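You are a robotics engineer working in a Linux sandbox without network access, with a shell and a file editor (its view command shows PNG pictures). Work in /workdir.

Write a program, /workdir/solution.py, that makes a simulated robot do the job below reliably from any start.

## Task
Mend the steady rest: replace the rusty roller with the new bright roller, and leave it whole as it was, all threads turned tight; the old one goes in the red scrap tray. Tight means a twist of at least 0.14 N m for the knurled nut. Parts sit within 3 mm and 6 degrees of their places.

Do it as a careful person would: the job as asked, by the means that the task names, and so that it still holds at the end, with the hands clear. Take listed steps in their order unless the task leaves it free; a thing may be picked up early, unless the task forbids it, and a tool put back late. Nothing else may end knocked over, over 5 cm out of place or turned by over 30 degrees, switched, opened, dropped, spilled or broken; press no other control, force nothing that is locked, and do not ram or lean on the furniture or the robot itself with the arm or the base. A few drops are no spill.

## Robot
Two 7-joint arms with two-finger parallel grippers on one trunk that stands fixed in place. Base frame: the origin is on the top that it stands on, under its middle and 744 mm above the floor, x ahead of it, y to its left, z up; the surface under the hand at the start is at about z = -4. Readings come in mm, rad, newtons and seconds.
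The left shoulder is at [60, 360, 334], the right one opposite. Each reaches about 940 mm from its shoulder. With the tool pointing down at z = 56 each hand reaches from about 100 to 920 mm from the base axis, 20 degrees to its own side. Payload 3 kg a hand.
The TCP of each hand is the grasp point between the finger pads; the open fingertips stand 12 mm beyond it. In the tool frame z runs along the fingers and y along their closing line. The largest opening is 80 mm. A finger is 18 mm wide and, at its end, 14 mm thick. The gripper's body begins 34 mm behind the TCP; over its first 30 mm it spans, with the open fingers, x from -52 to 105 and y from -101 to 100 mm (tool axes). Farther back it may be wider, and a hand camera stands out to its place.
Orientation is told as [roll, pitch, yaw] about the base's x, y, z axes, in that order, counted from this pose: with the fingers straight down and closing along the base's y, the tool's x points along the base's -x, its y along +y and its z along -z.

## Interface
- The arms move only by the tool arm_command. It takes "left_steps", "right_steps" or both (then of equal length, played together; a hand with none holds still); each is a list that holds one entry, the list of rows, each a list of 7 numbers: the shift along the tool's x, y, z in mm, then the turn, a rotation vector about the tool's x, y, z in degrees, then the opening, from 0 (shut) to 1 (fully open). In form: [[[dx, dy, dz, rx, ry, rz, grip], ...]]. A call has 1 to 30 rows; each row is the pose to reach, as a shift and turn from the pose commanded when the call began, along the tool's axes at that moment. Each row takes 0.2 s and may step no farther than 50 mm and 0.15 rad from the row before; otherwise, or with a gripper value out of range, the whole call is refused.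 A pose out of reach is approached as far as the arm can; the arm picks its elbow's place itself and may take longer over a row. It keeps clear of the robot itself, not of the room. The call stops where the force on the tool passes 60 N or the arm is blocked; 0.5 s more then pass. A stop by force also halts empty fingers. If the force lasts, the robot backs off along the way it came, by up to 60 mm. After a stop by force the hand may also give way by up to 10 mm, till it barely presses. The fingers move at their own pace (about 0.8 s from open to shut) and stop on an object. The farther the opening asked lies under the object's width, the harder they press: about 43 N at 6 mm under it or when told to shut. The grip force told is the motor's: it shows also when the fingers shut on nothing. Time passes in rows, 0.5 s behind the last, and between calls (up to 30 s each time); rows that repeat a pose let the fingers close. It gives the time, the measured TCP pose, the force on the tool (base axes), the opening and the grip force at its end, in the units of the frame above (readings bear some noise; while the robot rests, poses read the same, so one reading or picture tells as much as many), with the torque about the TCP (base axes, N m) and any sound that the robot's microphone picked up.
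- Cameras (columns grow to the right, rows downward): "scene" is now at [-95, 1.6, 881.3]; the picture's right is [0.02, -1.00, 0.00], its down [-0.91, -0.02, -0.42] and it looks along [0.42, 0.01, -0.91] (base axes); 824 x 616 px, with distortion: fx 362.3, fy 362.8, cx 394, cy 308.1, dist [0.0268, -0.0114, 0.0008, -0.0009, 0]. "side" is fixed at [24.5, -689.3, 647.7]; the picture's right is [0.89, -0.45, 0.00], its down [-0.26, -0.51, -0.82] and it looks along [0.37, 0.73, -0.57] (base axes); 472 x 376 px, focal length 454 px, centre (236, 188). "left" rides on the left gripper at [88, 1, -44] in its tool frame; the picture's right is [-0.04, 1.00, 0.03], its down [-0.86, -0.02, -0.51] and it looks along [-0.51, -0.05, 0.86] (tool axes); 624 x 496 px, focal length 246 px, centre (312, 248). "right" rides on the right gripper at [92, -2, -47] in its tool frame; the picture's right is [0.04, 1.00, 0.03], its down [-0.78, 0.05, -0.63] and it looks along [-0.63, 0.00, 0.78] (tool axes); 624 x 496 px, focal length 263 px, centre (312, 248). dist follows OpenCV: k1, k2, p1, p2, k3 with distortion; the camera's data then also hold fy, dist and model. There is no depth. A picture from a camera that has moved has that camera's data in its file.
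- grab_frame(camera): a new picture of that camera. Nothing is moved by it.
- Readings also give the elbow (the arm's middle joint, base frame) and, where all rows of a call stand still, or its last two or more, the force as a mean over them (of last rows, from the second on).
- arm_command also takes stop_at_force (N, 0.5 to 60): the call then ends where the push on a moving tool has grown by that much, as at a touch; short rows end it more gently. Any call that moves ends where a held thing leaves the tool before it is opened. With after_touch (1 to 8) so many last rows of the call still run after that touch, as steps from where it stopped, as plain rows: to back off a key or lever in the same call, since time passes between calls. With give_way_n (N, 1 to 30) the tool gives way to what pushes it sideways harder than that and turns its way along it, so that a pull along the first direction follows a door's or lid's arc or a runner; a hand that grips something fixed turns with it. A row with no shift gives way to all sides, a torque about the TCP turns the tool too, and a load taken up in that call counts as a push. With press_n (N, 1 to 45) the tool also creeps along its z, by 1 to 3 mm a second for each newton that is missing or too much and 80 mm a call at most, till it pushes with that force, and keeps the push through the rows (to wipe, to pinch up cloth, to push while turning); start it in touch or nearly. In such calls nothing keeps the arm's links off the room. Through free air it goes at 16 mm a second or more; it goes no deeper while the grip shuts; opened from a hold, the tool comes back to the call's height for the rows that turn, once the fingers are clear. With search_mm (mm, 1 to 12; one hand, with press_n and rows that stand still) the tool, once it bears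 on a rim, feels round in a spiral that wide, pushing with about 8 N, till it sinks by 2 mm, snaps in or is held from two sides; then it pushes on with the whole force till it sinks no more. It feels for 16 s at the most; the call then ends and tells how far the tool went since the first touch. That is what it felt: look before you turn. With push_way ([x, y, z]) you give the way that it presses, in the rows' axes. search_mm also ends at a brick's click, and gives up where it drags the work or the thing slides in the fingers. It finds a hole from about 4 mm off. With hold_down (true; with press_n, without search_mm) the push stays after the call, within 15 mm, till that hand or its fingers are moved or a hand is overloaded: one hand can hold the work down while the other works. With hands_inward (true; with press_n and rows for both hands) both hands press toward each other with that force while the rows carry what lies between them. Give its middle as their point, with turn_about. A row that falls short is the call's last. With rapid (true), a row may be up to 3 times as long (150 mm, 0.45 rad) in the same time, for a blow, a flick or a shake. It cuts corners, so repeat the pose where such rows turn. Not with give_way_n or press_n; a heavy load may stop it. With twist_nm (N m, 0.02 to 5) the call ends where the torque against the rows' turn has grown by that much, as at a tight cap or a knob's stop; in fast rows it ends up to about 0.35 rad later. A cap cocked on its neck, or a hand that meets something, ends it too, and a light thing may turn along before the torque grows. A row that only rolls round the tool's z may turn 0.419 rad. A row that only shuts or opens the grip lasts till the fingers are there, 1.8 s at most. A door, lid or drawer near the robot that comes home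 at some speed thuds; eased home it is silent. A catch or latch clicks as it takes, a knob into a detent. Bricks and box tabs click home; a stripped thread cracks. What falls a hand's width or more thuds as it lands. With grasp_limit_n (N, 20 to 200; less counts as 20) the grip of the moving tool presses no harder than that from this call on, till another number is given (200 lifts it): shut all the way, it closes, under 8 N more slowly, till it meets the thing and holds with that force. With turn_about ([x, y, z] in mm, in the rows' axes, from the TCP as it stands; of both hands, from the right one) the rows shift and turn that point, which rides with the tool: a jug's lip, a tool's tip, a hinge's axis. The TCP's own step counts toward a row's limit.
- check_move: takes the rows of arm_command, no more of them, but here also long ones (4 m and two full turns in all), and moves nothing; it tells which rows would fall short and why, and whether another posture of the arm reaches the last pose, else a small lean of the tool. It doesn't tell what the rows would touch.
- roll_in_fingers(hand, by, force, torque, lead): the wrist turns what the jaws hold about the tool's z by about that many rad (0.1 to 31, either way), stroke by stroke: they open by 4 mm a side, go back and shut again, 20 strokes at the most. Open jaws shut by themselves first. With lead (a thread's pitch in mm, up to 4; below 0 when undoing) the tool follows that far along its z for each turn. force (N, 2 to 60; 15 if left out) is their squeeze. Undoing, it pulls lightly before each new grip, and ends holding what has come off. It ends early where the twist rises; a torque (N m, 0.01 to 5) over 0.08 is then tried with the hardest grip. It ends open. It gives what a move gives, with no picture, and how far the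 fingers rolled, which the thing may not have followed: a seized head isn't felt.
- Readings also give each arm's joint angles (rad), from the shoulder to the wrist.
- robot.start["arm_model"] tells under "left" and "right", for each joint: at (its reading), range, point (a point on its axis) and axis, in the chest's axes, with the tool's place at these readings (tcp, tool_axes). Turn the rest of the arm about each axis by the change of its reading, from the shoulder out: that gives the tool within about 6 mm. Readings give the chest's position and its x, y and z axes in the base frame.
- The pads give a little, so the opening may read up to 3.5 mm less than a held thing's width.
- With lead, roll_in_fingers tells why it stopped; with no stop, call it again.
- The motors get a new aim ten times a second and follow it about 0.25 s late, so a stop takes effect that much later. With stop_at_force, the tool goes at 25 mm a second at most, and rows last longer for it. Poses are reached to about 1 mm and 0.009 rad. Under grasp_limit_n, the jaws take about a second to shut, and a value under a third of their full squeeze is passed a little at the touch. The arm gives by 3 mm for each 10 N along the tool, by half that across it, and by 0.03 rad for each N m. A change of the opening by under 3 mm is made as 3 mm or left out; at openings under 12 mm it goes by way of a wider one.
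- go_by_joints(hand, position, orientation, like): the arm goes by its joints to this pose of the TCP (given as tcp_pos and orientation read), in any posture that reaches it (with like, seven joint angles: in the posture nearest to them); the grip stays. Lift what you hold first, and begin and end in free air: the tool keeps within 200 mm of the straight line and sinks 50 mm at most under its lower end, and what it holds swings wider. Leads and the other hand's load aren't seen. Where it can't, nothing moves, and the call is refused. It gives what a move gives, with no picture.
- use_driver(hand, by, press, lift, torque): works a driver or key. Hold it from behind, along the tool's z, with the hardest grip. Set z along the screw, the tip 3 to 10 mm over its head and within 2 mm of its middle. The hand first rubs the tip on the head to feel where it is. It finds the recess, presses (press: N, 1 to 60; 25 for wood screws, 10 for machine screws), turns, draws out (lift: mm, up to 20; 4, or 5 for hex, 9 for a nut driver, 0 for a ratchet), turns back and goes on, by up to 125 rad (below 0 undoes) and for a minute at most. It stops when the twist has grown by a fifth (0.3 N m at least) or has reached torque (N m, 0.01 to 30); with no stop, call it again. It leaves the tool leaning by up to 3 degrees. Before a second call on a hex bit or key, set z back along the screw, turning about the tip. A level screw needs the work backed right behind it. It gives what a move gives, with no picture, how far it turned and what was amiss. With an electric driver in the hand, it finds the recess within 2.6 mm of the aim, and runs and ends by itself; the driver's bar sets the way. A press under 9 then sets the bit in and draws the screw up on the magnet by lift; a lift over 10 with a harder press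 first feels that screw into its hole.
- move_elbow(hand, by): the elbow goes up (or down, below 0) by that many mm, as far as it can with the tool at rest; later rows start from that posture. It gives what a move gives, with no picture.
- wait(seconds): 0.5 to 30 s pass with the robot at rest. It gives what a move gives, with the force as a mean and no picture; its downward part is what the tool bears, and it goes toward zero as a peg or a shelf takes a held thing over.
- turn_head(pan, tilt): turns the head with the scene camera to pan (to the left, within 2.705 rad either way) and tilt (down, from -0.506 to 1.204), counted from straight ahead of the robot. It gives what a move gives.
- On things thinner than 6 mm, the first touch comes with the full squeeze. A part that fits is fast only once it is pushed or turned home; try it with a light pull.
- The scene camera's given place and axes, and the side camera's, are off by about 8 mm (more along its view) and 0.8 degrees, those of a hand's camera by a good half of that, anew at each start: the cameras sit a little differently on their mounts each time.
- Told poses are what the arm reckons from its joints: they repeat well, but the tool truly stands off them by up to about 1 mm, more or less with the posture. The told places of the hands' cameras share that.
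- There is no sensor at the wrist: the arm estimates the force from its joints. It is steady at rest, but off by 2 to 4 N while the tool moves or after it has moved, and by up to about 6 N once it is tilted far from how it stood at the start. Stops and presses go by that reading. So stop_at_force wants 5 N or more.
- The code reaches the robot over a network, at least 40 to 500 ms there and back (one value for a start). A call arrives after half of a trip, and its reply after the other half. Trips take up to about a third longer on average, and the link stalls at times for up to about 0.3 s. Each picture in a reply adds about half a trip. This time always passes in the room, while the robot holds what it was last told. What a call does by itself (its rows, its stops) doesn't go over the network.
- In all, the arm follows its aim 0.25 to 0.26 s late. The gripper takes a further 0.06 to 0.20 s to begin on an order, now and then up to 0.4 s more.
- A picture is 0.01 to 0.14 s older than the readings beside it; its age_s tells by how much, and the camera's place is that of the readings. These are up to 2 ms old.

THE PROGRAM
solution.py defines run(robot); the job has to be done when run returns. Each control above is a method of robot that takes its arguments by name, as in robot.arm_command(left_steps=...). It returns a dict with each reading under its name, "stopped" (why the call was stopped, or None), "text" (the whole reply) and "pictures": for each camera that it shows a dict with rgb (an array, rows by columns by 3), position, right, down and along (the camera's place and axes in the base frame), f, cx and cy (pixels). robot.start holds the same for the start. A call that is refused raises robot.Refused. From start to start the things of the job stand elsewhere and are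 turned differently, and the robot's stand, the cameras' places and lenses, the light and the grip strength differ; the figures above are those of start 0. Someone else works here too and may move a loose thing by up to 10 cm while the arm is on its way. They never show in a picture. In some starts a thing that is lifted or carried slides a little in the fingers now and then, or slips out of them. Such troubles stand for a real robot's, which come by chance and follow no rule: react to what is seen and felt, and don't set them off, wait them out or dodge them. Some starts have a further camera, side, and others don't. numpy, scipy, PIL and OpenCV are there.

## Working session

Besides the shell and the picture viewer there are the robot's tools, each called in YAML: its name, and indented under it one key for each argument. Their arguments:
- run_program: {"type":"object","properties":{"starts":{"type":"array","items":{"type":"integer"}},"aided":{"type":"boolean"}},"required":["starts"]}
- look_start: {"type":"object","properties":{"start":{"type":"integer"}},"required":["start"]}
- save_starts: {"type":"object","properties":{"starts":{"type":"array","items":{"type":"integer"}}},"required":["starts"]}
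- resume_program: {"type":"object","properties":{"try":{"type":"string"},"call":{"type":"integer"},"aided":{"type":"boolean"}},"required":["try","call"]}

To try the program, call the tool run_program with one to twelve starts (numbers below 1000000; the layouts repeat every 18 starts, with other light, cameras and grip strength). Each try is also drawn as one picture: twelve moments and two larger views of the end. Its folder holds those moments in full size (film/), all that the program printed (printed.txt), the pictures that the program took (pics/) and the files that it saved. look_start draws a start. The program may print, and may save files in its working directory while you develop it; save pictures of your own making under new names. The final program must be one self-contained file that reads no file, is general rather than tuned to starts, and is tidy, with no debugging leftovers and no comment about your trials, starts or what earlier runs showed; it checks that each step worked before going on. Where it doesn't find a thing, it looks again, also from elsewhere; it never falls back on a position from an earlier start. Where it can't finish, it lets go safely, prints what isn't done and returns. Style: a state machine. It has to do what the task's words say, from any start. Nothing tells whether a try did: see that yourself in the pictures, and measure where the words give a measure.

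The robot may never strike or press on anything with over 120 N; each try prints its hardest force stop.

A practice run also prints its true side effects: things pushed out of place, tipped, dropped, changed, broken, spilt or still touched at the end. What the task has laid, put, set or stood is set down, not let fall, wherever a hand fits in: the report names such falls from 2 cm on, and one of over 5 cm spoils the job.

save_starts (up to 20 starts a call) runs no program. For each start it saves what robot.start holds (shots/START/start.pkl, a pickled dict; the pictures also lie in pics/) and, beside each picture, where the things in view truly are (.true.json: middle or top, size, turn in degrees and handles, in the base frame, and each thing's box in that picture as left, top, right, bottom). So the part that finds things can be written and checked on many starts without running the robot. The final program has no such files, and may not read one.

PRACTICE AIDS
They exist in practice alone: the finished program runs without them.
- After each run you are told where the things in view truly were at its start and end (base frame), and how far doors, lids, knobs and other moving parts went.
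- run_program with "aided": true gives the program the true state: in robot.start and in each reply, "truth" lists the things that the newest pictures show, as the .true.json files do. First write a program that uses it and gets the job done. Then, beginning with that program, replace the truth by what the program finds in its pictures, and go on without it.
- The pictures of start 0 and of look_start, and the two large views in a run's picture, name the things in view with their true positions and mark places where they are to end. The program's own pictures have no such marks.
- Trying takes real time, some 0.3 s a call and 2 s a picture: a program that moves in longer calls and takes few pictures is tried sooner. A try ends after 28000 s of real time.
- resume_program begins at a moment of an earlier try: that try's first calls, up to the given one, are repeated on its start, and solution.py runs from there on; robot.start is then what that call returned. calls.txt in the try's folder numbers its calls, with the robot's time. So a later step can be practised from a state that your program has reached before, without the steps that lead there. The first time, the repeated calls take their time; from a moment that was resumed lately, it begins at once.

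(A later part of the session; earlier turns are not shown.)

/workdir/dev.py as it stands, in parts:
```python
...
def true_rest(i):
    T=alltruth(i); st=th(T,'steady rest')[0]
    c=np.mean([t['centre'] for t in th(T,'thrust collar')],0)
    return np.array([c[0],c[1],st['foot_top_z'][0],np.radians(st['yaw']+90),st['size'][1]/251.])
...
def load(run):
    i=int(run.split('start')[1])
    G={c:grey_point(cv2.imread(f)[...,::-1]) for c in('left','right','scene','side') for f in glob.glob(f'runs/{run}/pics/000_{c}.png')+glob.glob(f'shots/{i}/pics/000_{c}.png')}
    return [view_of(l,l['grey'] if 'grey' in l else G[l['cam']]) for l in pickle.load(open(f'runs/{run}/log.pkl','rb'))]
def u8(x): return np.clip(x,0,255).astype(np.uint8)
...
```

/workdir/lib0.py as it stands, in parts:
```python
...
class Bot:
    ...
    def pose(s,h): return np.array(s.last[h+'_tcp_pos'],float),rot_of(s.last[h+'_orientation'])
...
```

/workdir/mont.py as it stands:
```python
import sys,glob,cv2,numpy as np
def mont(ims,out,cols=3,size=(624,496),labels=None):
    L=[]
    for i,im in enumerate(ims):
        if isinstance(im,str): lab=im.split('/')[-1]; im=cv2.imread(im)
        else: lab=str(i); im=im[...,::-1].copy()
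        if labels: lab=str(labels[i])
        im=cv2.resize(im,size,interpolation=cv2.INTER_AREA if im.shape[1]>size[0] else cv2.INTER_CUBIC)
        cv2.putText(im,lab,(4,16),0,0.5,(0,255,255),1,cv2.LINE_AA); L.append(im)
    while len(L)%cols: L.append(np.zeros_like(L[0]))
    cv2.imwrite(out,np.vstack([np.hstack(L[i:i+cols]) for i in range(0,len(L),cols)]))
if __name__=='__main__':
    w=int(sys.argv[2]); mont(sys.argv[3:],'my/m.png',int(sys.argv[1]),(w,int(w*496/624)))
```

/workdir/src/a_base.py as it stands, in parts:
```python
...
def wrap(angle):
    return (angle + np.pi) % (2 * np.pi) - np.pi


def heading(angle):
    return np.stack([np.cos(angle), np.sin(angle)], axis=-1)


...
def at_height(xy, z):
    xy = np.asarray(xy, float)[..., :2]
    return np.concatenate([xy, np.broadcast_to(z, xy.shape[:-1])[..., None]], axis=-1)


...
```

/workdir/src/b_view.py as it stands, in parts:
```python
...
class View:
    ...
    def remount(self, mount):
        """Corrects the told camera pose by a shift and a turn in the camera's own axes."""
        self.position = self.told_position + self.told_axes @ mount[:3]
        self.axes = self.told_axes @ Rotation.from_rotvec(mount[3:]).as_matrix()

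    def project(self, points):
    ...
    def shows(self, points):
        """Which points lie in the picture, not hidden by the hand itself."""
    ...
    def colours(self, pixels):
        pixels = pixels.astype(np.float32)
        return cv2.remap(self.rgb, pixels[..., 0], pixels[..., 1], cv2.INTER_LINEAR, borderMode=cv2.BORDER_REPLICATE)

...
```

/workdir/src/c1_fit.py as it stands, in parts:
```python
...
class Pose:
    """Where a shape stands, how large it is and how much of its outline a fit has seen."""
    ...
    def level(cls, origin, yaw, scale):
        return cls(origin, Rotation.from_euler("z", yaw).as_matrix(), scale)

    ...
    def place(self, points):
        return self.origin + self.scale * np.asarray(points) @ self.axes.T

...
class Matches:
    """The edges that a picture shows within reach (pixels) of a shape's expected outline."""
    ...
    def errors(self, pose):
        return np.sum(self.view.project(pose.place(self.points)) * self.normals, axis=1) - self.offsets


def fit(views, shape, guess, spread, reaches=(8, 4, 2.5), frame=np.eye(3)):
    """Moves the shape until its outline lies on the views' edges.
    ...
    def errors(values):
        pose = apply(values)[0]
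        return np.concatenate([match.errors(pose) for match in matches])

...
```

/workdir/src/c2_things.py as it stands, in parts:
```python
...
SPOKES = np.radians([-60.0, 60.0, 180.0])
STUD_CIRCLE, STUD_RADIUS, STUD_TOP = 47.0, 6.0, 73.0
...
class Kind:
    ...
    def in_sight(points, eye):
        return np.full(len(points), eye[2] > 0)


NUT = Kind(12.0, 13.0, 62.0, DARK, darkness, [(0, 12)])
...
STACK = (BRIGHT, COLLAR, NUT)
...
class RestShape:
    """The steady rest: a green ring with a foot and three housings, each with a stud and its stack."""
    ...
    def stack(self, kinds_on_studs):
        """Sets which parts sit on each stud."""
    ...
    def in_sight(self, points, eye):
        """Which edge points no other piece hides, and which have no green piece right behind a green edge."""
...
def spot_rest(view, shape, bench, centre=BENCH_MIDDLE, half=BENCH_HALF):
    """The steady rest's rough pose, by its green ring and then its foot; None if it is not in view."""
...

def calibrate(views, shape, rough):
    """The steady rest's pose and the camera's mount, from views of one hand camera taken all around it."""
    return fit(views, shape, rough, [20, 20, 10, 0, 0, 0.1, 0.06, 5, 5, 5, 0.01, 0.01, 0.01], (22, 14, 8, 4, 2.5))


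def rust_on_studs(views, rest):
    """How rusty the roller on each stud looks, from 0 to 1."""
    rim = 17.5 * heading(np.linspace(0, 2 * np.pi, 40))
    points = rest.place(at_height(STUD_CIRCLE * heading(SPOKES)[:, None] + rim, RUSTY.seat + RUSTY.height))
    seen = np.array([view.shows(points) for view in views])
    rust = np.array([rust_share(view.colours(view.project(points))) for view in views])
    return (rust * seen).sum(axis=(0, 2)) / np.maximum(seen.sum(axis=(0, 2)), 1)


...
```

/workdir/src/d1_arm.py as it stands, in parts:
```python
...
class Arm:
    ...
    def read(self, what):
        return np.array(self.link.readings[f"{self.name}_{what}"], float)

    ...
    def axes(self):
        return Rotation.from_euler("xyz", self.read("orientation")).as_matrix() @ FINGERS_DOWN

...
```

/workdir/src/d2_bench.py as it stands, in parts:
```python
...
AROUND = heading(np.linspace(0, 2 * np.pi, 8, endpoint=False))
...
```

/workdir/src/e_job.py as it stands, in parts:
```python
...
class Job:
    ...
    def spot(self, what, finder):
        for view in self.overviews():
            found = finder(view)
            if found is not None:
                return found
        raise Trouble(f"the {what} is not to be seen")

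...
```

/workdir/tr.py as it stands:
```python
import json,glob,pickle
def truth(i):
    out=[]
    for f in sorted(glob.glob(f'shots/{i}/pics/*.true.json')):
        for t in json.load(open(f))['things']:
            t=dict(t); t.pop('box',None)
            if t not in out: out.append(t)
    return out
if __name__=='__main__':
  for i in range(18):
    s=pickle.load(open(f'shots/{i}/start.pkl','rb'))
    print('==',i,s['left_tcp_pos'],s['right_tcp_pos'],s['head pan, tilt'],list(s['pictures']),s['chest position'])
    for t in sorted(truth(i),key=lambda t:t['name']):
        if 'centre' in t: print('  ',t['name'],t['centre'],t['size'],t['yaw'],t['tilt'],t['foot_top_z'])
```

```bash
cd /workdir && grep -v "travel\|settle\| pic " runs/013_start1/trace.txt | grep "==\|>\|!!\|stopped" | cut -c1-230 | head -130; grep -n "stopped" runs/013_start1/trace.txt | grep -v roll | cut -c1-300 | tail
```

```text
== SURVEY None real 0
== MEASURE None real 9
!!  Trouble the views of the steady rest do not agree
== SURVEY None real 34
== MEASURE None real 35
!!  Trouble the views of the steady rest do not agree
== SURVEY None real 59
== MEASURE None real 60
!!  Trouble the views of the steady rest do not agree
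== SURVEY None real 84
== MEASURE None real 85
!!  Trouble the views of the steady rest do not agree
== SURVEY None real 108
== MEASURE None real 109
   > calibrate_hand [355.9, 56.1, -3.2] sup0.86 tilt0.0 s0.948 mount[2.163, 3.78, -8.302, -0.001, 0.006, -0.01] rust[0.8 0.  0. ]
== SEARCH new roller real 125
   > see_loose [323.0, 262.9, -3.2] sup1.00 tilt0.0
== UNSCREW nut real 129
   > track_rest [356.2, 56.6, -3.2] sup0.75 tilt0.0 yaw-11.7 stud[370.2, 14.3, -3.2]
   > see_on_stud None
!!  Trouble the fingers did not get round the nut
== SEARCH nut real 134
   > track_rest [356.3, 56.7, -3.2] sup0.72 tilt0.0 yaw-11.6 stud[370.4, 14.4, -3.2]
   > see_on_stud [370.4, 14.3, 53.3] sup0.65 tilt0.0
== UNSCREW nut real 136
   > track_rest [356.3, 56.7, -3.2] sup0.72 tilt0.0 yaw-11.5 stud[370.4, 14.4, -3.2]
   > see_on_stud [370.4, 14.4, 53.2] sup0.65 tilt0.0
   > lower 0.3
   > see_on_stud [370.5, 14.3, 55.8] sup0.62 tilt0.0
   > lower 0.3
   > reach_nut 0.30
   > see_on_stud None
!!  Trouble the fingers did not get round the nut
== SEARCH nut real 251
   > track_rest [355.9, 56.2, -3.2] sup0.75 tilt0.0 yaw-11.6 stud[370.0, 14.0, -3.2]
   > see_on_stud [370.1, 13.9, 59.4] sup0.68 tilt0.0
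== UNSCREW nut real 255
   > track_rest [355.9, 56.6, -3.2] sup0.73 tilt0.0 yaw-11.6 stud[369.9, 14.4, -3.2]
   > see_on_stud [370.0, 14.2, 52.9] sup0.62 tilt0.0
   > lower -0.1
   > see_on_stud [370.2, 14.2, 59.3] sup0.79 tilt0.0
   > lower -0.3
   > reach_nut 3.72
  #161 unscrew r t354 [370.6, 13.8, 80.4] [0.005, 0.002, -2.258] F [-0.8, -0.5, 0.2] Tz -0.2 op 22.1 {'by': -31.0, 'force': 30, 'torque': 0.6, 'lead': -1.18} ['fingers rolled: -12.566', 'strokes: 5', 'stopped: it has come off its 
== LAY_ASIDE nut real 354
   > see_hold True [-0.3, 0.1, 12.4] sup0.00 tilt4.2
  #171 line r t371 [439.0, -120.5, 10.4] [-0.002, -0.071, 0.567] F [-0.1, -1.3, -1.0] Tz 0.1 op 21.7 {'stop_at_force': 6.0} ["stopped in row 6 (right hand): the force on the tool changed by as much as was asked; the commanded pose
   > lower 6.2
== PICK_UP collar real 372
   > track_rest [355.8, 56.5, -3.2] sup0.73 tilt0.0 yaw-11.7 stud[369.8, 14.2, -3.2]
   > see_on_stud [369.9, 14.0, 46.6] sup0.85 tilt0.0
   > lower -0.4
== LAY_ASIDE collar real 384
   > see_hold True [-0.3, 0.2, 13.5] sup0.00 tilt0.9
  #194 line r t401 [231.9, -84.1, 10.3] [0.0, 0.004, 1.016] F [-0.9, -1.0, 1.5] Tz 0.03 op 25.5 {'stop_at_force': 6.0} ["stopped in row 6 (right hand): the force on the tool changed by as much as was asked; the commanded pose now 
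   > lower 4.8
== PICK_UP rusty roller real 395
   > track_rest [355.8, 57.1, -3.2] sup0.76 tilt0.0 yaw-11.6 stud[369.9, 14.8, -3.2]
   > see_on_stud [370.1, 14.4, 28.3] sup0.85 tilt0.0
   > lower 0.7
  #212 line r t425 [370.0, 13.2, 72.8] [0.005, 0.005, 1.148] F [0.2, 0.0, 0.3] Tz -0.07 op 6.9 {'stop_at_force': 14.0} ['stopped in row 8 (right hand): the held thing left the tool; the commanded pose is now the measured one']
!!  Slipped the rusty roller has slipped out of the fingers
== SEARCH rusty roller real 415
   > track_rest [355.9, 56.4, -3.2] sup0.76 tilt0.0 yaw-11.6 stud[369.9, 14.1, -3.2]
   > see_on_stud [370.2, 13.7, 28.7] sup0.87 tilt0.0
== PICK_UP rusty roller real 417
   > track_rest [355.9, 56.9, -3.2] sup0.76 tilt0.0 yaw-11.6 stud[370.0, 14.6, -3.2]
   > see_on_stud [370.3, 14.2, 28.2] sup0.84 tilt0.0
   > lower 0.8
  #230 jaws r t442 [371.1, 14.7, 45.0] [-0.005, 0.004, 1.14] F [-0.3, -1.8, -1.5] Tz 0.02 op 37.4 {'grasp_limit_n': 200} ['stops so far: 1, the hardest at 60 N', 'stopped in row 1 (right hand): the force on the tool passed its lim
== SCRAP rusty roller real 435
  #239 line r t455 [316.9, -237.3, 21.1] [-0.004, -0.002, 0.461] F [-0.8, -0.6, -1.0] Tz -0.13 op 37.2 {'stop_at_force': 6.0} ['stops so far: 1, the hardest at 60 N', "stopped in row 3 (right hand): the force on the tool changed b
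   > lower 8.4
== PICK_UP new roller real 449
   > see_loose [322.9, 262.9, -3.2] sup1.00 tilt0.0
   > lower 0.2
== FIT new roller real 462
   > track_rest [356.6, 57.9, -3.2] sup0.60 tilt0.0 yaw-9.8 stud[372.0, 16.0, -3.2]
   > see_hold True [-0.7, 0.3, 15.1] sup0.00 tilt0.8
  #262 line r t488 [371.8, 15.6, 80.4] [-0.005, 0.007, 1.145] F [-1.8, -0.7, 0.7] Tz -0.06 op 37.2 {'stop_at_force': 6.0} ['stops so far: 1, the hardest at 60 N', "stopped in row 8 (right hand): the force on the tool changed by as
   > lower 39.3
  #263 fit r t493 [370.3, 12.8, 44.8] [-0.021, 0.0, 1.141] F [-1.6, 0.8, -1.9] Tz -0.1 op 37.2 {'press_n': 12, 'search_mm': 3} ['the right tool went since the first touch: [-1.5, -2.0, -25.1]', 'stops so far: 1, the hardest at 60 
== SEARCH new roller real 483
   > track_rest [357.4, 56.9, -3.2] sup0.57 tilt0.0 yaw-12.2 stud[371.1, 14.4, -3.2]
   > see_on_stud [371.1, 13.7, 28.3] sup0.89 tilt0.0
== PICK_UP collar real 485
   > see_loose [231.9, -83.6, -3.2] sup0.85 tilt0.0
   > lower 0.5
== FIT collar real 495
   > track_rest [356.3, 56.0, -3.2] sup0.64 tilt0.0 yaw-11.3 stud[370.6, 13.8, -3.2]
   > see_hold True [0.4, 0.1, 14.1] sup0.00 tilt0.1
  #288 line r t524 [371.0, 13.8, 60.6] [-0.004, 0.002, 0.878] F [-1.2, -0.5, 0.5] Tz -0.06 op 25.5 {'stop_at_force': 6.0} ['stops so far: 1, the hardest at 60 N', "stopped in row 7 (right hand): the force on the tool changed by as
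   > lower 3.5
== SEARCH collar real 512
   > track_rest [356.7, 56.2, -3.2] sup0.74 tilt0.0 yaw-11.3 stud[371.0, 14.0, -3.2]
   > see_on_stud [370.9, 13.9, 46.6] sup0.88 tilt0.0
== PICK_UP nut real 514
   > see_loose [440.2, -119.9, -3.2] sup1.00 tilt0.0
   > lower 0.3
== FIT nut real 524
   > track_rest [356.5, 56.0, -3.2] sup0.65 tilt0.0 yaw-11.3 stud[370.8, 13.8, -3.2]
   > see_hold True [-0.6, 0.3, 15.2] sup0.00 tilt2.8
  #315 line r t554 [370.5, 12.9, 76.3] [-0.003, 0.0, 0.88] F [-1.0, 0.5, 0.5] Tz 0.07 op 21.7 {'stop_at_force': 6.0} ['stops so far: 1, the hardest at 60 N', "stopped in row 7 (right hand): the force on the tool changed by as much
   > lower 1.0
== TIGHTEN nut real 626
   > see_on_stud [370.7, 13.7, 59.0] sup0.71 tilt0.0
   > lower -0.2
   > reach_nut 3.50
  #324 tighten r t700 [370.6, 12.8, 69.3] [0.014, 0.006, 1.946] F [-1.4, 0.1, -1.2] Tz 0.04 op 35.1 {'by': 31.0, 'force': 30, 'torque': 0.22, 'lead': 1.18} ['stops so far: 1, the hardest at 60 N', 'fingers rolled: 13.09', 'strokes
   > see_on_stud None
!!  Trouble the fingers did not get round the nut
== SEARCH nut real 728
   > track_rest [356.3, 55.8, -3.2] sup0.75 tilt0.0 yaw-11.4 stud[370.5, 13.6, -3.2]
   > see_on_stud [370.6, 13.5, 53.7] sup0.68 tilt0.0
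== TIGHTEN nut real 731
   > track_rest [356.4, 55.9, -3.2] sup0.74 tilt0.0 yaw-11.4 stud[370.6, 13.7, -3.2]
   > see_on_stud None
!!  Trouble the fingers did not get round the nut
== SEARCH nut real 733
   > track_rest [356.2, 55.8, -3.2] sup0.76 tilt0.0 yaw-11.5 stud[370.4, 13.5, -3.2]
   > see_on_stud None
   > see_loose None
!!  Trouble the right hand did not get to [ 740. -621.  122.]
== SEARCH nut real 747
   > track_rest [355.8, 55.4, -3.2] sup0.76 tilt0.0 yaw-11.5 stud[369.9, 13.2, -3.2]
   > see_on_stud None
   > see_loose None
!!  Trouble the right hand did not get to [ 740. -518.  122.]
== SEARCH nut real 765
   > track_rest [355.8, 55.2, -3.2] sup0.74 tilt0.0 yaw-11.5 stud[369.9, 12.9, -3.2]
286:  #262 line r t488 [371.8, 15.6, 80.4] [-0.005, 0.007, 1.145] F [-1.8, -0.7, 0.7] Tz -0.06 op 37.2 {'stop_at_force': 6.0} ['stops so far: 1, the hardest at 60 N', "stopped in row 8 (right hand): the force on the tool changed by as much as was asked; the commanded pose now lies on the row's line,
288:  #263 fit r t493 [370.3, 12.8, 44.8] [-0.021, 0.0, 1.141] F [-1.6, 0.8, -1.9] Tz -0.1 op 37.2 {'press_n': 12, 'search_mm': 3} ['the right tool went since the first touch: [-1.5, -2.0, -25.1]', 'stops so far: 1, the hardest at 60 N', 'stopped in row 15 (right hand): it sank and bears again, or i
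319:  #288 line r t524 [371.0, 13.8, 60.6] [-0.004, 0.002, 0.878] F [-1.2, -0.5, 0.5] Tz -0.06 op 25.5 {'stop_at_force': 6.0} ['stops so far: 1, the hardest at 60 N', "stopped in row 7 (right hand): the force on the tool changed by as much as was asked; the commanded pose now lies on the row's line,
353:  #315 line r t554 [370.5, 12.9, 76.3] [-0.003, 0.0, 0.88] F [-1.0, 0.5, 0.5] Tz 0.07 op 21.7 {'stop_at_force': 6.0} ['stops so far: 1, the hardest at 60 N', "stopped in row 7 (right hand): the force on the tool changed by as much as was asked; the commanded pose now lies on the row's line, as f
400:  #350 travel r t730 [680.5, -624.0, 152.1] [0.0, -0.004, -0.36] F [-4.8, -0.4, 1.1] Tz -0.04 op 35.1 {} ['stops so far: 2, the hardest at 91 N', 'stopped in row 23 (right hand): the force on the tool passed its limit at 91 N (the readings are from after the stop); the commanded pose is now the 
401:  #351 travel r t731 [682.8, -623.9, 149.8] [0.01, -0.051, -0.353] F [-4.9, 1.0, 1.9] Tz 0.01 op 35.1 {} ['stops so far: 3, the hardest at 91 N', 'stopped in row 4 (right hand): the force on the tool passed its limit at 75 N (the readings are from after the stop); the commanded pose is now the m
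402:  #352 travel r t732 [683.4, -623.6, 148.5] [0.012, -0.068, -0.354] F [-2.8, 1.0, -1.8] Tz 0.04 op 35.1 {} ['stops so far: 4, the hardest at 91 N', 'stopped in row 3 (right hand): the force on the tool passed its limit at 75 N (the readings are from after the stop); the commanded pose is now the
417:  #366 travel r t759 [693.9, -529.3, 140.4] [-0.009, 0.009, -0.239] F [-0.5, 0.2, -0.8] Tz 0.0 op 35.1 {} ['stops so far: 5, the hardest at 130 N', 'stopped in row 24 (right hand): the force on the tool passed its limit at 130 N (the readings are from after the stop); the commanded pose is now t
418:  #367 travel r t761 [697.0, -530.1, 137.4] [0.002, -0.054, -0.239] F [-0.8, 0.5, -0.8] Tz 0.11 op 35.1 {} ['stops so far: 6, the hardest at 130 N', 'stopped in row 4 (right hand): the force on the tool passed its limit at 91 N (the readings are from after the stop); the commanded pose is now th
419:  #368 travel r t762 [698.9, -529.7, 137.0] [0.015, -0.089, -0.234] F [-0.6, -1.3, -1.2] Tz 0.04 op 35.1 {} ['stops so far: 7, the hardest at 130 N', 'stopped in row 3 (right hand): the force on the tool passed its limit at 87 N (the readings are from after the stop); the commanded pose is now t
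```

View /workdir/runs/013_start1/film.png

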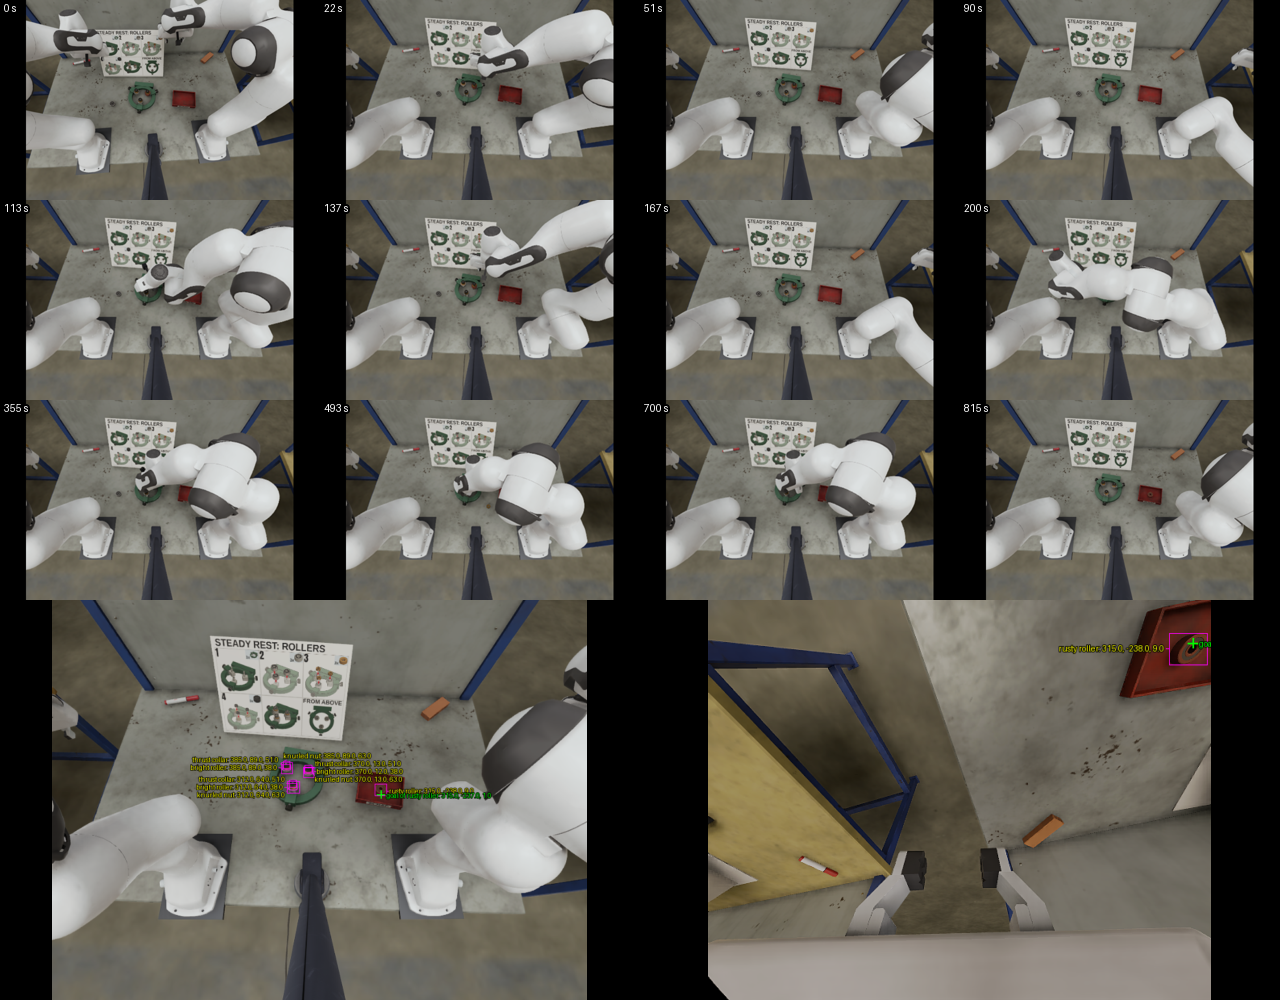

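```bash
cd /workdir && cat >> dev.py <<'EOF'
def draw_matches(v,shape,pose,reach=3,zoom=2):
    im=cv2.resize(u8(255*(v.rgb/255)**0.7),None,fx=zoom,fy=zoom,interpolation=cv2.INTER_CUBIC)
    e=shape.edges; pts=pose.place(e[:,:3]); rays=v.position-pts; facing=np.sum((e[:,3:6]@pose.axes.T)*rays,1)/np.linalg.norm(rays,axis=1)
    used=((e[:,9]==0)|(e[:,9]*facing>.04))&v.shows(pts)&shape.in_sight(e[:,:3],(v.position-pose.origin)@pose.axes/pose.scale)
    for p in v.project(pts[used]): cv2.circle(im,tuple(np.round((p+.5)*zoom-.5).astype(int).tolist()),1,(255,0,0),-1)
    m=Matches(v,shape,pose,reach)
    if len(m.points):
        er=m.errors(pose)
        for p,x in zip(v.project(pose.place(m.points)),er):
            cv2.circle(im,tuple(np.round((p+.5)*zoom-.5).astype(int).tolist()),1,(0,255,0) if abs(x)<1.3 else (255,255,0),-1)
    return im
def rest_of(v): r=v.log['rest']; return Pose.level(r[0],r[1],r[2])
EOF
cat > t7.py <<'EOF'
from dev import *
V=load('013_start1')
for i,v in enumerate(V[:45]): print(i,v.cam,v.tag,end=' | ')
print()
C=[v for v in V if v.tag=='calibrate_hand']
print(true_rest(1))
S=RestShape()
for k in range(0,len(C),5):
    g=rest_of(C[k]); f,m=calibrate(C[k:k+5],S,g); print(g.origin,g.yaw,g.scale,'->',f.origin.round(1),f.scale,f.support,m.round(3))
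f,m=calibrate(C[:5],S,rest_of(C[0]))
mont([draw_matches(v,S,f) for v in C[:5]],'my/m.png',3,(624,496))
EOF
python3 t7.py; head -40 runs/013_start1/trace.txt | cut -c1-150
```

```text
0 scene survey | 1 right calibrate_hand | 2 right calibrate_hand | 3 right calibrate_hand | 4 right calibrate_hand | 5 right calibrate_hand | 6 scene spot | 7 scene survey | 8 right calibrate_hand | 9 right calibrate_hand | 10 right calibrate_hand | 11 right calibrate_hand | 12 right calibrate_hand | 13 scene spot | 14 scene survey | 15 right calibrate_hand | 16 right calibrate_hand | 17 right calibrate_hand | 18 right calibrate_hand | 19 right calibrate_hand | 20 scene spot | 21 scene survey | 22 right calibrate_hand | 23 right calibrate_hand | 24 right calibrate_hand | 25 right calibrate_hand | 26 right calibrate_hand | 27 scene spot | 28 scene survey | 29 right calibrate_hand | 30 right calibrate_hand | 31 right calibrate_hand | 32 right calibrate_hand | 33 right calibrate_hand | 34 right search | 35 right reach_nut | 36 right reach_nut | 37 right search | 38 right reach_nut | 39 right reach_nut | 40 right reach_nut | 41 right reach_nut | 42 right search | 43 right reach_nut | 44 right reach_nut | 
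[ 3.55000000e+02  5.53333333e+01 -3.00000000e+00 -1.91986218e-01
  9.48207171e-01]
[373.  60.   0.] -0.2094395102393195 1.0 -> [364.2  56.1  -2.9] 0.9907885961137687 0.2068627450980392 [ 3.739e+00  5.940e+00 -5.302e+00  8.000e-03 -5.000e-03 -1.100e-02]
[373.  60.   0.] -0.2094395102393195 1.0 -> [360.9  56.5  -4.4] 0.9527685856983348 0.26461843409316155 [ 7.309 -1.701 -2.773 -0.016 -0.016 -0.018]
[373.  60.   0.] -0.2094395102393195 1.0 -> [357.9  56.2  -2.1] 0.9457168370114177 0.43208661417322836 [ 5.289  1.938 -6.999 -0.009 -0.007 -0.014]
[373.  60.   0.] -0.2094395102393195 1.0 -> [359.9  56.6  -0.7] 0.9531389133750029 0.3058013765978368 [ 7.847  1.869 -7.285 -0.012 -0.018 -0.018]
[373.  60.   0.] -0.2094395102393195 1.0 -> [355.9  56.1  -3.2] 0.9479428466707244 0.8649706457925636 [ 2.164e+00  3.780e+00 -8.303e+00 -1.000e-03  6.000e-03 -1.000e-02]
== SURVEY None real 0
  #1 travel r t7 [299.3, -639.9, 330.0] [-0.004, -0.003, -0.3] F [-0.1, -1.5, -0.6] Tz -0.1 op 79.9 {} 
  #2 travel r t8 [300.4, -640.0, 330.0] [0.005, 0.0, -0.3] F [0.8, -1.3, -0.4] Tz -0.11 op 79.9 {} 
  #3 travel l t13 [299.8, 640.2, 329.8] [-0.004, 0.002, 0.302] F [0.0, -0.4, -0.3] Tz 0.06 op 79.9 {} 
  #5 pic 0 scene
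== MEASURE None real 9
  #6 jaws r t15 [300.3, -640.1, 330.1] [0.003, 0.0, -0.3] F [1.0, -0.9, -0.4] Tz -0.13 op 79.9 {'grasp_limit_n': 200} 
  #8 travel r t22 [384.4, -65.5, 198.0] [0.0, 0.005, -0.274] F [-1.0, 0.8, -0.1] Tz -0.09 op 79.9 {} 
  #9 travel r t24 [402.1, 51.6, 169.8] [0.004, -0.003, -0.274] F [0.2, 0.7, -1.6] Tz -0.03 op 79.9 {} 
  #10 pic 1 right
  #12 travel r t28 [395.6, 108.5, 129.3] [0.0, 0.401, 1.134] F [-1.0, -1.3, -0.8] Tz -0.01 op 79.9 {} 
  #13 pic 2 right
  #15 travel r t32 [348.6, 76.8, 120.7] [0.0, 0.0, 2.527] F [0.7, -0.5, 1.1] Tz -0.03 op 79.9 {} 
  #16 pic 3 right
  #18 travel r t36 [325.6, 34.5, 149.7] [0.0, 0.396, -2.644] F [-1.0, 1.3, -0.7] Tz 0.0 op 79.9 {} 
  #19 pic 4 right
  #21 travel r t41 [368.0, 89.8, 200.1] [-0.002, 0.005, 1.723] F [-0.4, -0.3, 1.0] Tz 0.05 op 79.9 {} 
  #22 pic 5 right
  #23 travel r t48 [315.4, -482.8, 299.7] [0.007, 0.003, 0.145] F [-0.7, -0.1, -0.1] Tz -0.07 op 79.9 {} 
  #24 travel r t50 [299.6, -639.8, 330.4] [0.0, -0.003, -0.307] F [-2.5, 0.0, 0.1] Tz -0.01 op 79.9 {} 
  #26 pic 6 scene
!!  Trouble the views of the steady rest do not agree
== SURVEY None real 34
  #28 pic 7 scene
== MEASURE None real 35
  #29 jaws r t54 [299.7, -639.5, 330.5] [0.0, -0.003, -0.307] F [-2.5, 0.0, 0.1] Tz -0.01 op 79.9 {'grasp_limit_n': 200} 
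  #31 travel r t61 [383.2, -66.3, 197.1] [0.0, 0.004, -0.277] F [0.5, 0.4, -0.7] Tz -0.18 op 79.9 {} 
  #32 travel r t63 [401.7, 51.5, 168.6] [-0.002, -0.005, -0.268] F [-0.5, -0.2, -1.4] Tz 0.04 op 79.9 {} 
  #33 pic 8 right
  #35 travel r t67 [396.5, 108.3, 129.8] [0.004, 0.4, 1.131] F [-2.7, -1.3, -0.8] Tz 0.03 op 79.9 {} 
  #36 pic 9 right
  #38 travel r t71 [348.5, 78.0, 120.2] [-0.003, 0.002, 2.534] F [0.0, 0.1, 0.0] Tz 0.0 op 79.9 {} 
  #39 pic 10 right
  #41 travel r t74 [325.3, 34.3, 149.9] [0.002, 0.398, -2.653] F [0.7, 0.3, -0.5] Tz 0.07 op 79.9 {} 
  #42 pic 11 right
  #44 travel r t79 [367.8, 89.7, 200.3] [-0.002, 0.003, 1.728] F [-0.3, 0.0, -1.7] Tz -0.08 op 79.9 {} 
  #45 pic 12 right
  #46 travel r t86 [315.2, -482.8, 300.7] [0.001, 0.003, 0.138] F [-1.3, 0.9, -0.8] Tz -0.06 op 79.9 {} 
  #47 travel r t88 [300.8, -640.1, 329.8] [0.002, -0.002, -0.3] F [0.1, -0.6, -0.5] Tz 0.12 op 79.9 {} 
  #49 pic 13 scene
```

View /workdir/my/m.png

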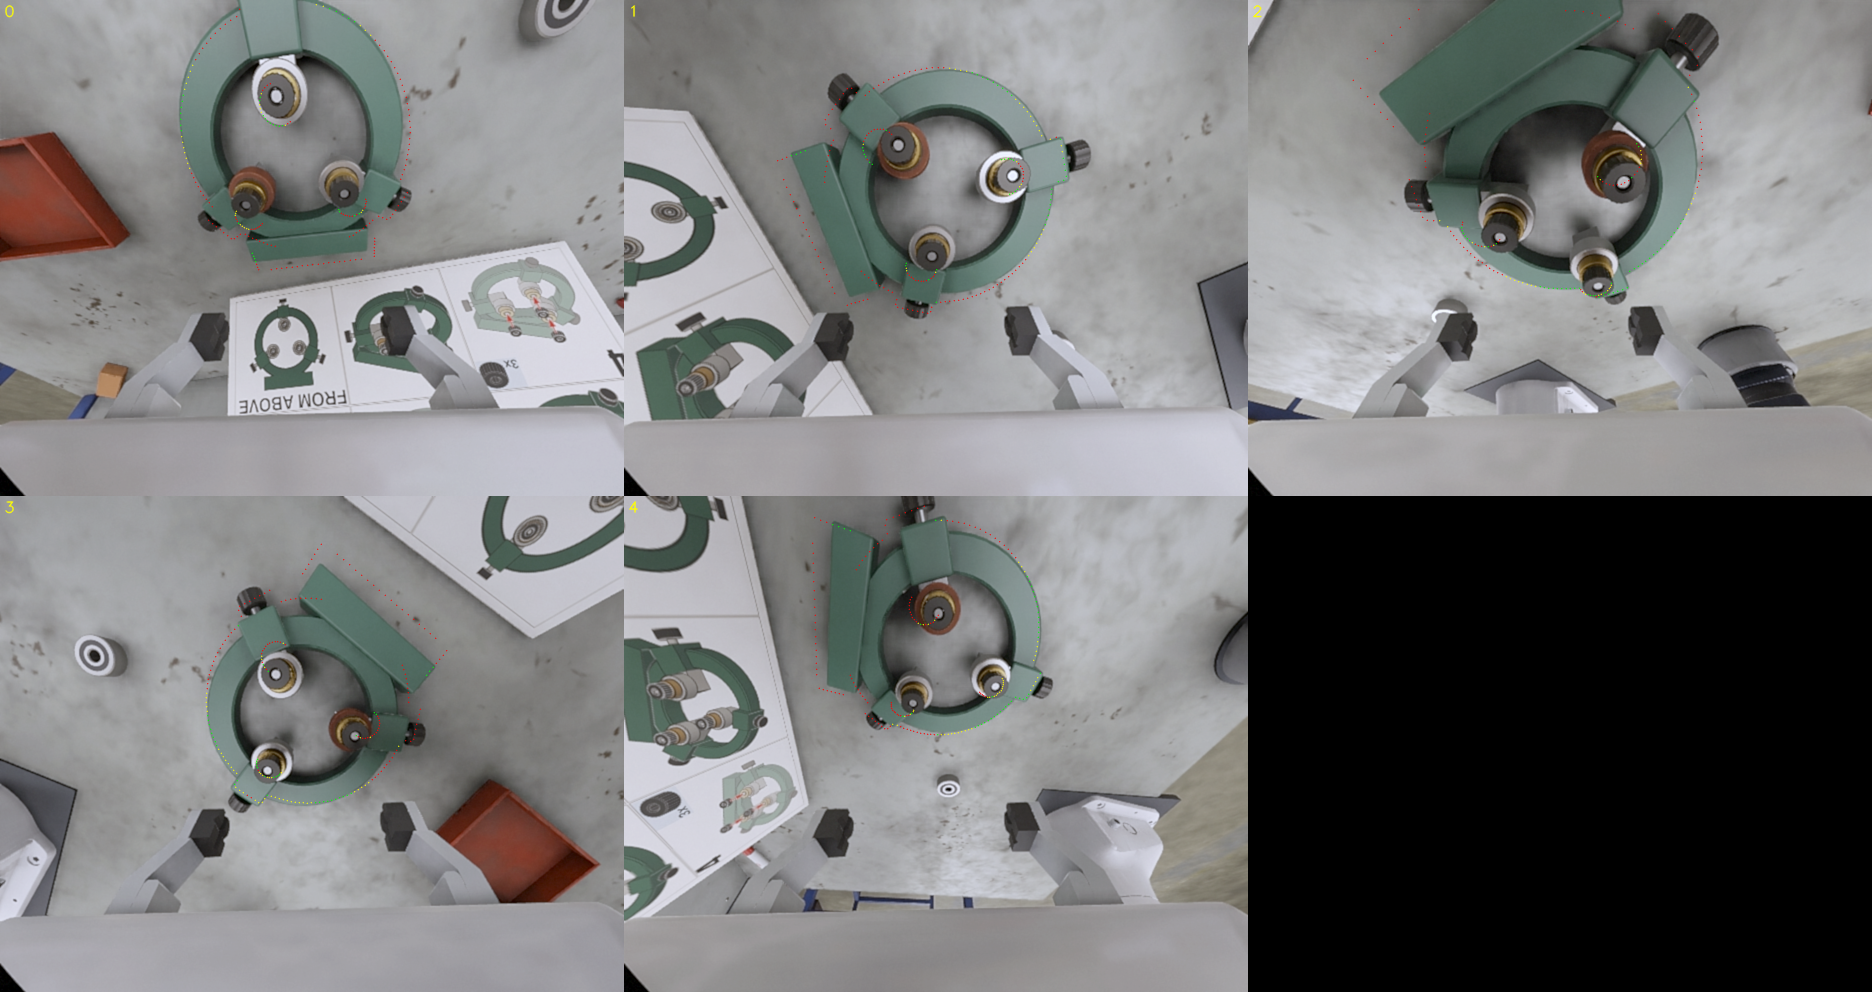

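```bash
cd /workdir && python3 - <<'EOF'
s=open('src/c2_things.py').read()
a=s.index('def calibrate('); b=s.index('def rust_on_studs')
s=s[:a]+'''def calibrate(views, shape, rough):
    """The steady rest's pose and the camera's mount, from views of one hand camera taken all around it."""
    spots = [spot_rest(view, shape, rough.origin[2], rough.origin, 220) for view in views]
    spots = [spot for spot in spots if spot is not None] or [rough]
    guess = Pose.level(np.median([spot.origin for spot in spots], axis=0),
                       rough.yaw + np.median([0.0] + [wrap(spot.yaw - rough.yaw) for spot in spots]),
                       np.mean([spot.scale for spot in spots]))
    spread = [20, 20, 10, 0, 0, 0.1, 0.06, 5, 5, 8, 0.01, 0.01, 0.01]
    return fit(views, shape, guess, spread, (22, 22, 14, 14, 8, 8, 4, 4, 2.5, 2.5))


'''+s[b:]
open('src/c2_things.py','w').write(s)
EOF
cat > t7.py <<'EOF'
from dev import *
V=load('013_start1')
C=[v for v in V if v.tag=='calibrate_hand']
S=RestShape()
for k in range(0,len(C),5):
    t=time.time(); g=rest_of(C[k]); f,m=calibrate(C[k:k+5],S,g); print(f.origin.round(1),round(f.scale,3),round(f.support,2),m.round(3),time.time()-t)
ims=[draw_matches(v,S,f) for v in C[-4:-1]]
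for v in V[34:]: v.remount(m)
for k in(35,40,41):
    v=V[k]; r=fit([v],S,f,[3,3,0,0,0,.03],(12,6,4,2.5))[0]; print(k,r.origin,r.support)
    c=STUD_CIRCLE*heading(SPOKES[0])
    ps=[fit([v],NUT,Pose(r.place(at_height(c,h)),scale=f.scale),[.3,.3,3])[0] for h in np.arange(62,74,2.5)]
    print([(round(p.origin[2],1),round(p.support,2)) for p in ps]); p=max(ps,key=lambda p:p.support)
    im=draw_matches(v,NUT,p,zoom=4); x,y=(v.project(p.origin)*4).astype(int); ims.append(im[y-200:y+296,x-312:x+312])
mont(ims,'my/m.png',3,(624,496))
EOF
python3 t7.py
```

```text
[355.3  55.9  -3. ] 0.95 0.94 [ 1.692e+00  4.509e+00 -9.564e+00  0.000e+00  7.000e-03 -1.200e-02] 0.42189955711364746
[355.7  55.9  -3.4] 0.946 0.95 [ 1.315  3.762 -7.745 -0.     0.01  -0.012] 0.4135932922363281
[355.7  56.1  -3.5] 0.948 0.93 [ 1.471e+00  3.583e+00 -8.053e+00 -1.000e-03  9.000e-03 -1.000e-02] 0.4173722267150879
[355.7  56.1  -3.1] 0.948 0.95 [ 1.567e+00  3.973e+00 -8.590e+00 -1.000e-03  8.000e-03 -9.000e-03] 0.4267244338989258
[355.8  56.1  -3.1] 0.947 0.95 [ 1.841e+00  3.957e+00 -8.208e+00 -0.000e+00  7.000e-03 -1.000e-02] 0.4305908679962158
35 [356.11689292  56.36931607  -3.10608165] 0.7032967032967034
[(np.float64(53.5), np.float64(0.56)), (np.float64(53.6), np.float64(0.56)), (np.float64(58.5), np.float64(0.29)), (np.float64(59.0), np.float64(0.29)), (np.float64(59.3), np.float64(0.29))]
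40 [356.52793038  56.8962246   -3.10608165] 0.5244755244755245
[(np.float64(55.8), np.float64(0.62)), (np.float64(55.8), np.float64(0.62)), (np.float64(58.2), np.float64(0.18)), (np.float64(61.7), np.float64(0.09)), (np.float64(66.3), np.float64(0.12))]
41 [355.82390978  55.7111044   -3.10608165] 0.6491228070175439
[(np.float64(54.7), np.float64(0.56)), (np.float64(59.4), np.float64(0.76)), (np.float64(59.4), np.float64(0.76)), (np.float64(59.4), np.float64(0.76)), (np.float64(63.5), np.float64(0.35))]
```

View /workdir/my/m.png

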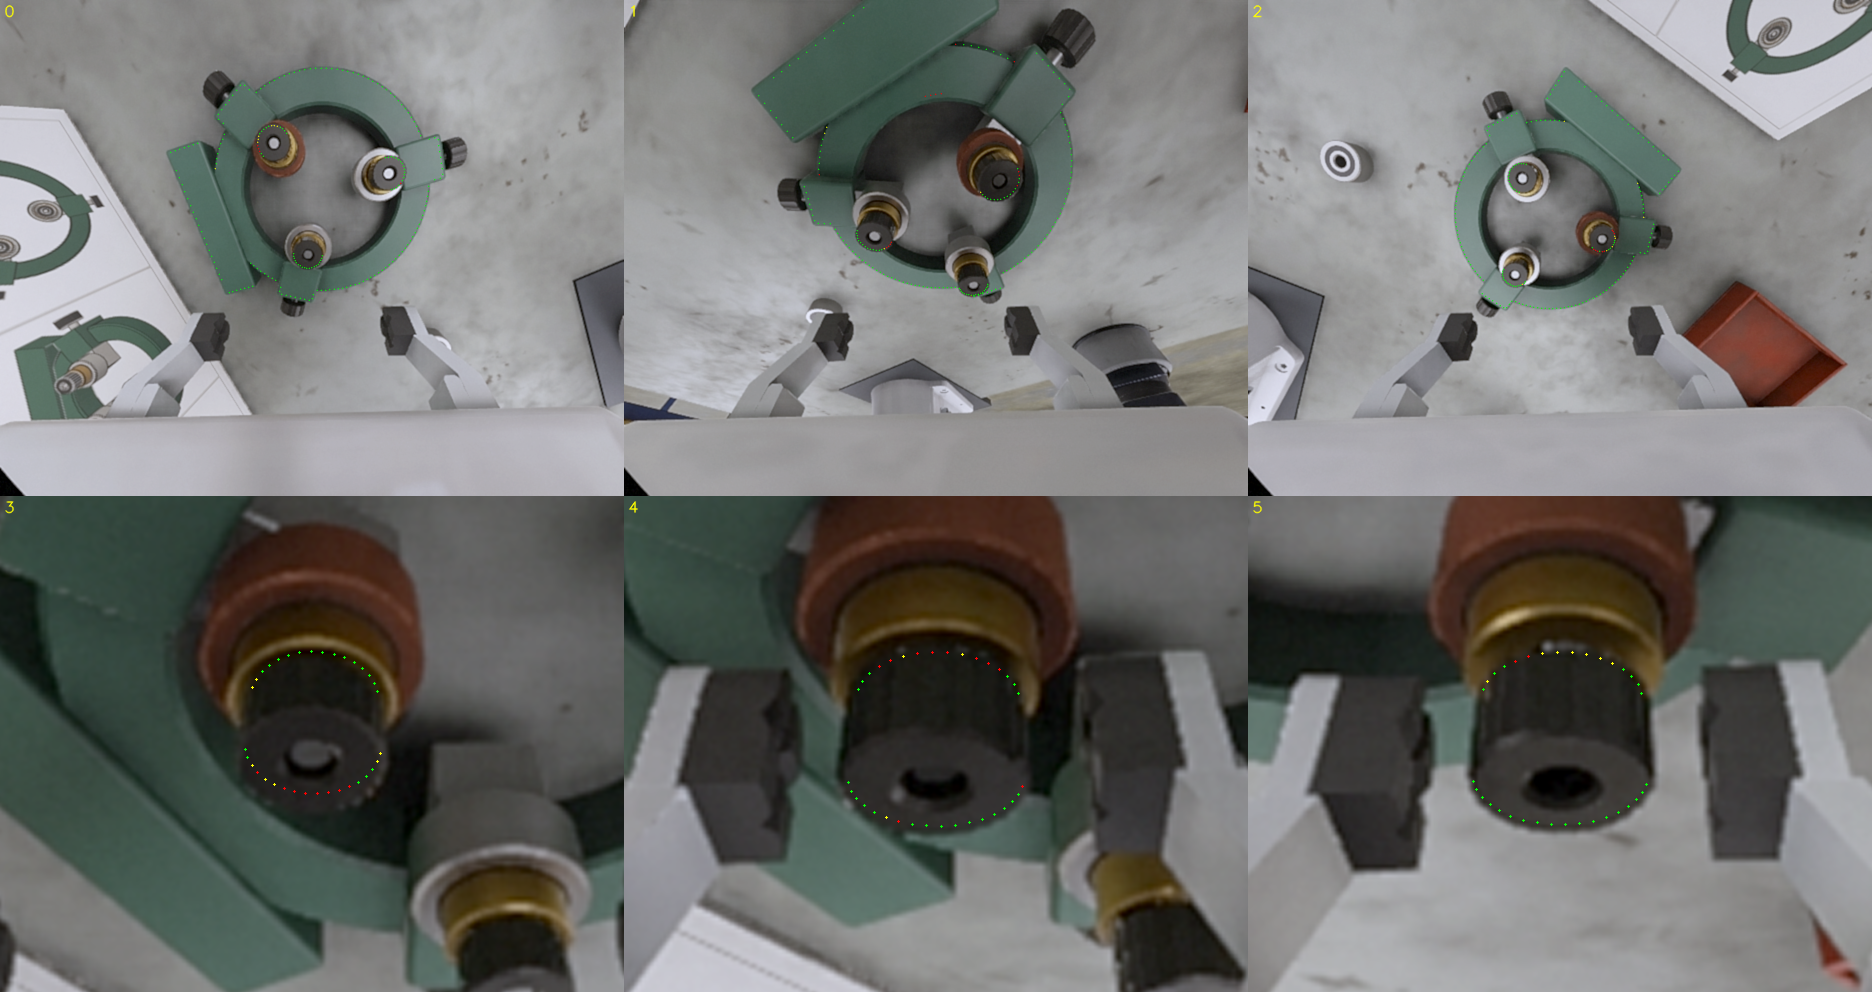

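```bash
cd /workdir && cat > t8.py <<'EOF'
from dev import *
V=load('013_start1'); S=RestShape(); S.stack([(),STACK,STACK])
ims=[];labs=[]
ks=[35]+[k for k,v in enumerate(V) if v.tag=='fit']
for k in ks:
    v=V[k]; r=fit([v],S,rest_of(V[35]),[3,3,0,0,0,.03],(12,6,4,2.5))[0]; ims.append(draw_matches(v,S,r)); labs.append(f'{k} {r.support:.2f}')
W=load('013_start0')
for k in [k for k,v in enumerate(W) if v.tag=='scrap'][:2]:
    ims.append(u8(W[k].rgb)); labs.append(k)
    v=W[k]; print(v.colours(v.project(at_height(v.log['tray'][0]+25*AROUND[None],0.))).round())
mont(ims,'my/m.png',3,(624,496),labs)
EOF
python3 t8.py; cat > tt.sh <<'EOF'
#!/bin/bash
grep "==\|  >\|!!\|stopped\|sound" /workdir/runs/$1/trace.txt | sed "s/'stops so far: [0-9]*, the hardest at [0-9]* N',* *//; s/the force on the tool changed by as much as was asked.*/TOUCH/; s/; the commanded pose.*//" | cut -c1-${2:-220}
EOF
chmod +x tt.sh; ./tt.sh 013_start2 | grep -v "see_loose None" | tail -48
```

```text
[[[86. 25. 17.]
  [86. 23. 16.]
  [91. 30. 22.]
  [94. 30. 22.]
  [89. 30. 24.]
  [84. 36. 30.]
  [88. 30. 22.]
  [98. 24. 17.]]]
[[[55. 19. 11.]
  [55. 30. 16.]
  [59. 18. 13.]
  [78. 19. 12.]
  [77. 22. 16.]
  [78. 30. 22.]
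  [87. 25. 17.]
  [87. 21. 13.]]]
== PICK_UP rusty roller real 570
   > see_loose [365.7, 193.0, -7.2] sup1.00 tilt0.0
   > lower 0.6
== SCRAP rusty roller real 581
== LAY_ASIDE rusty roller real 587
   > see_hold True [0.3, 0.0, 18.4] sup0.00 tilt1.1
  #369 travel l t598 [363.0, 218.2, 72.4] [0.002, 0.004, -0.431] F [0.0, -0.7, 1.7] Tz -0.31 op 0.0 {} ['stopped in row 4 (left hand): the held thing left the tool
!!  Slipped the rusty roller has slipped out of the fingers
== SEARCH rusty roller real 589
   > see_loose [365.3, 190.2, -7.2] sup0.99 tilt0.0
== PICK_UP rusty roller real 599
   > see_loose [365.2, 190.5, -7.2] sup1.00 tilt0.0
   > lower -0.3
== SCRAP rusty roller real 611
== LAY_ASIDE rusty roller real 612
   > see_hold True [-0.2, 0.3, 18.5] sup0.00 tilt1.1
  #402 line r t648 [420.9, -267.8, 11.5] [-0.003, 0.0, 0.25] F [-1.9, -0.5, 2.1] Tz 0.18 op 42.1 {'stop_at_force': 6.0} ["stopped in row 6 (right hand): TOUCH
   > lower 4.8
== PICK_UP rusty roller real 630
   > see_loose [419.2, -268.5, -7.2] sup1.00 tilt0.0
   > lower -0.5
== SCRAP rusty roller real 646
== LAY_ASIDE rusty roller real 654
   > see_hold True [0.7, 0.2, 17.6] sup0.00 tilt0.8
  #441 line l t698 [360.5, 238.6, 11.5] [0.0, 0.003, -0.386] F [-0.3, -0.2, 1.0] Tz -0.11 op 42.1 {'stop_at_force': 6.0} ["stopped in row 6 (left hand): TOUCH
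   > lower 5.7
== PICK_UP rusty roller real 672
   > see_loose [358.5, 240.2, -7.2] sup1.00 tilt0.0
   > lower -0.3
== SCRAP rusty roller real 690
== LAY_ASIDE rusty roller real 691
   > see_hold True [0.5, -0.4, 18.9] sup0.00 tilt1.1
  #472 line r t750 [376.1, -299.8, 11.7] [0.0, 0.0, 0.183] F [-2.7, 0.7, 3.2] Tz 0.15 op 42.0 {'stop_at_force': 6.0} ["stopped in row 6 (right hand): TOUCH
   > lower 4.5
== PICK_UP rusty roller real 706
   > see_loose [374.5, -301.2, -7.2] sup1.00 tilt0.0
   > lower -0.1
== SCRAP rusty roller real 724
== LAY_ASIDE rusty roller real 730
   > see_hold True [0.9, 0.0, 18.0] sup0.00 tilt0.9
  #514 line l t804 [405.1, 267.6, 11.1] [0.002, 0.002, -0.262] F [1.1, -0.3, 2.8] Tz -0.17 op 42.4 {'stop_at_force': 6.0} ["stopped in row 6 (left hand): TOUCH
   > lower 4.9
== PICK_UP rusty roller real 748
   > see_loose [402.2, 268.5, -7.2] sup1.00 tilt0.0
   > lower -0.1
  #533 line r t839 [402.2, 269.5, 35.7] [-0.002, -0.003, 1.856] F [-1.1, -1.5, -0.6] Tz -0.05 op 12.5 {'stop_at_force': 14.0} ['stopped in row 6 (right hand): the held thing left the tool
!!  Slipped the rusty roller has slipped out of the fingers
== FINISH rusty roller real 766
```

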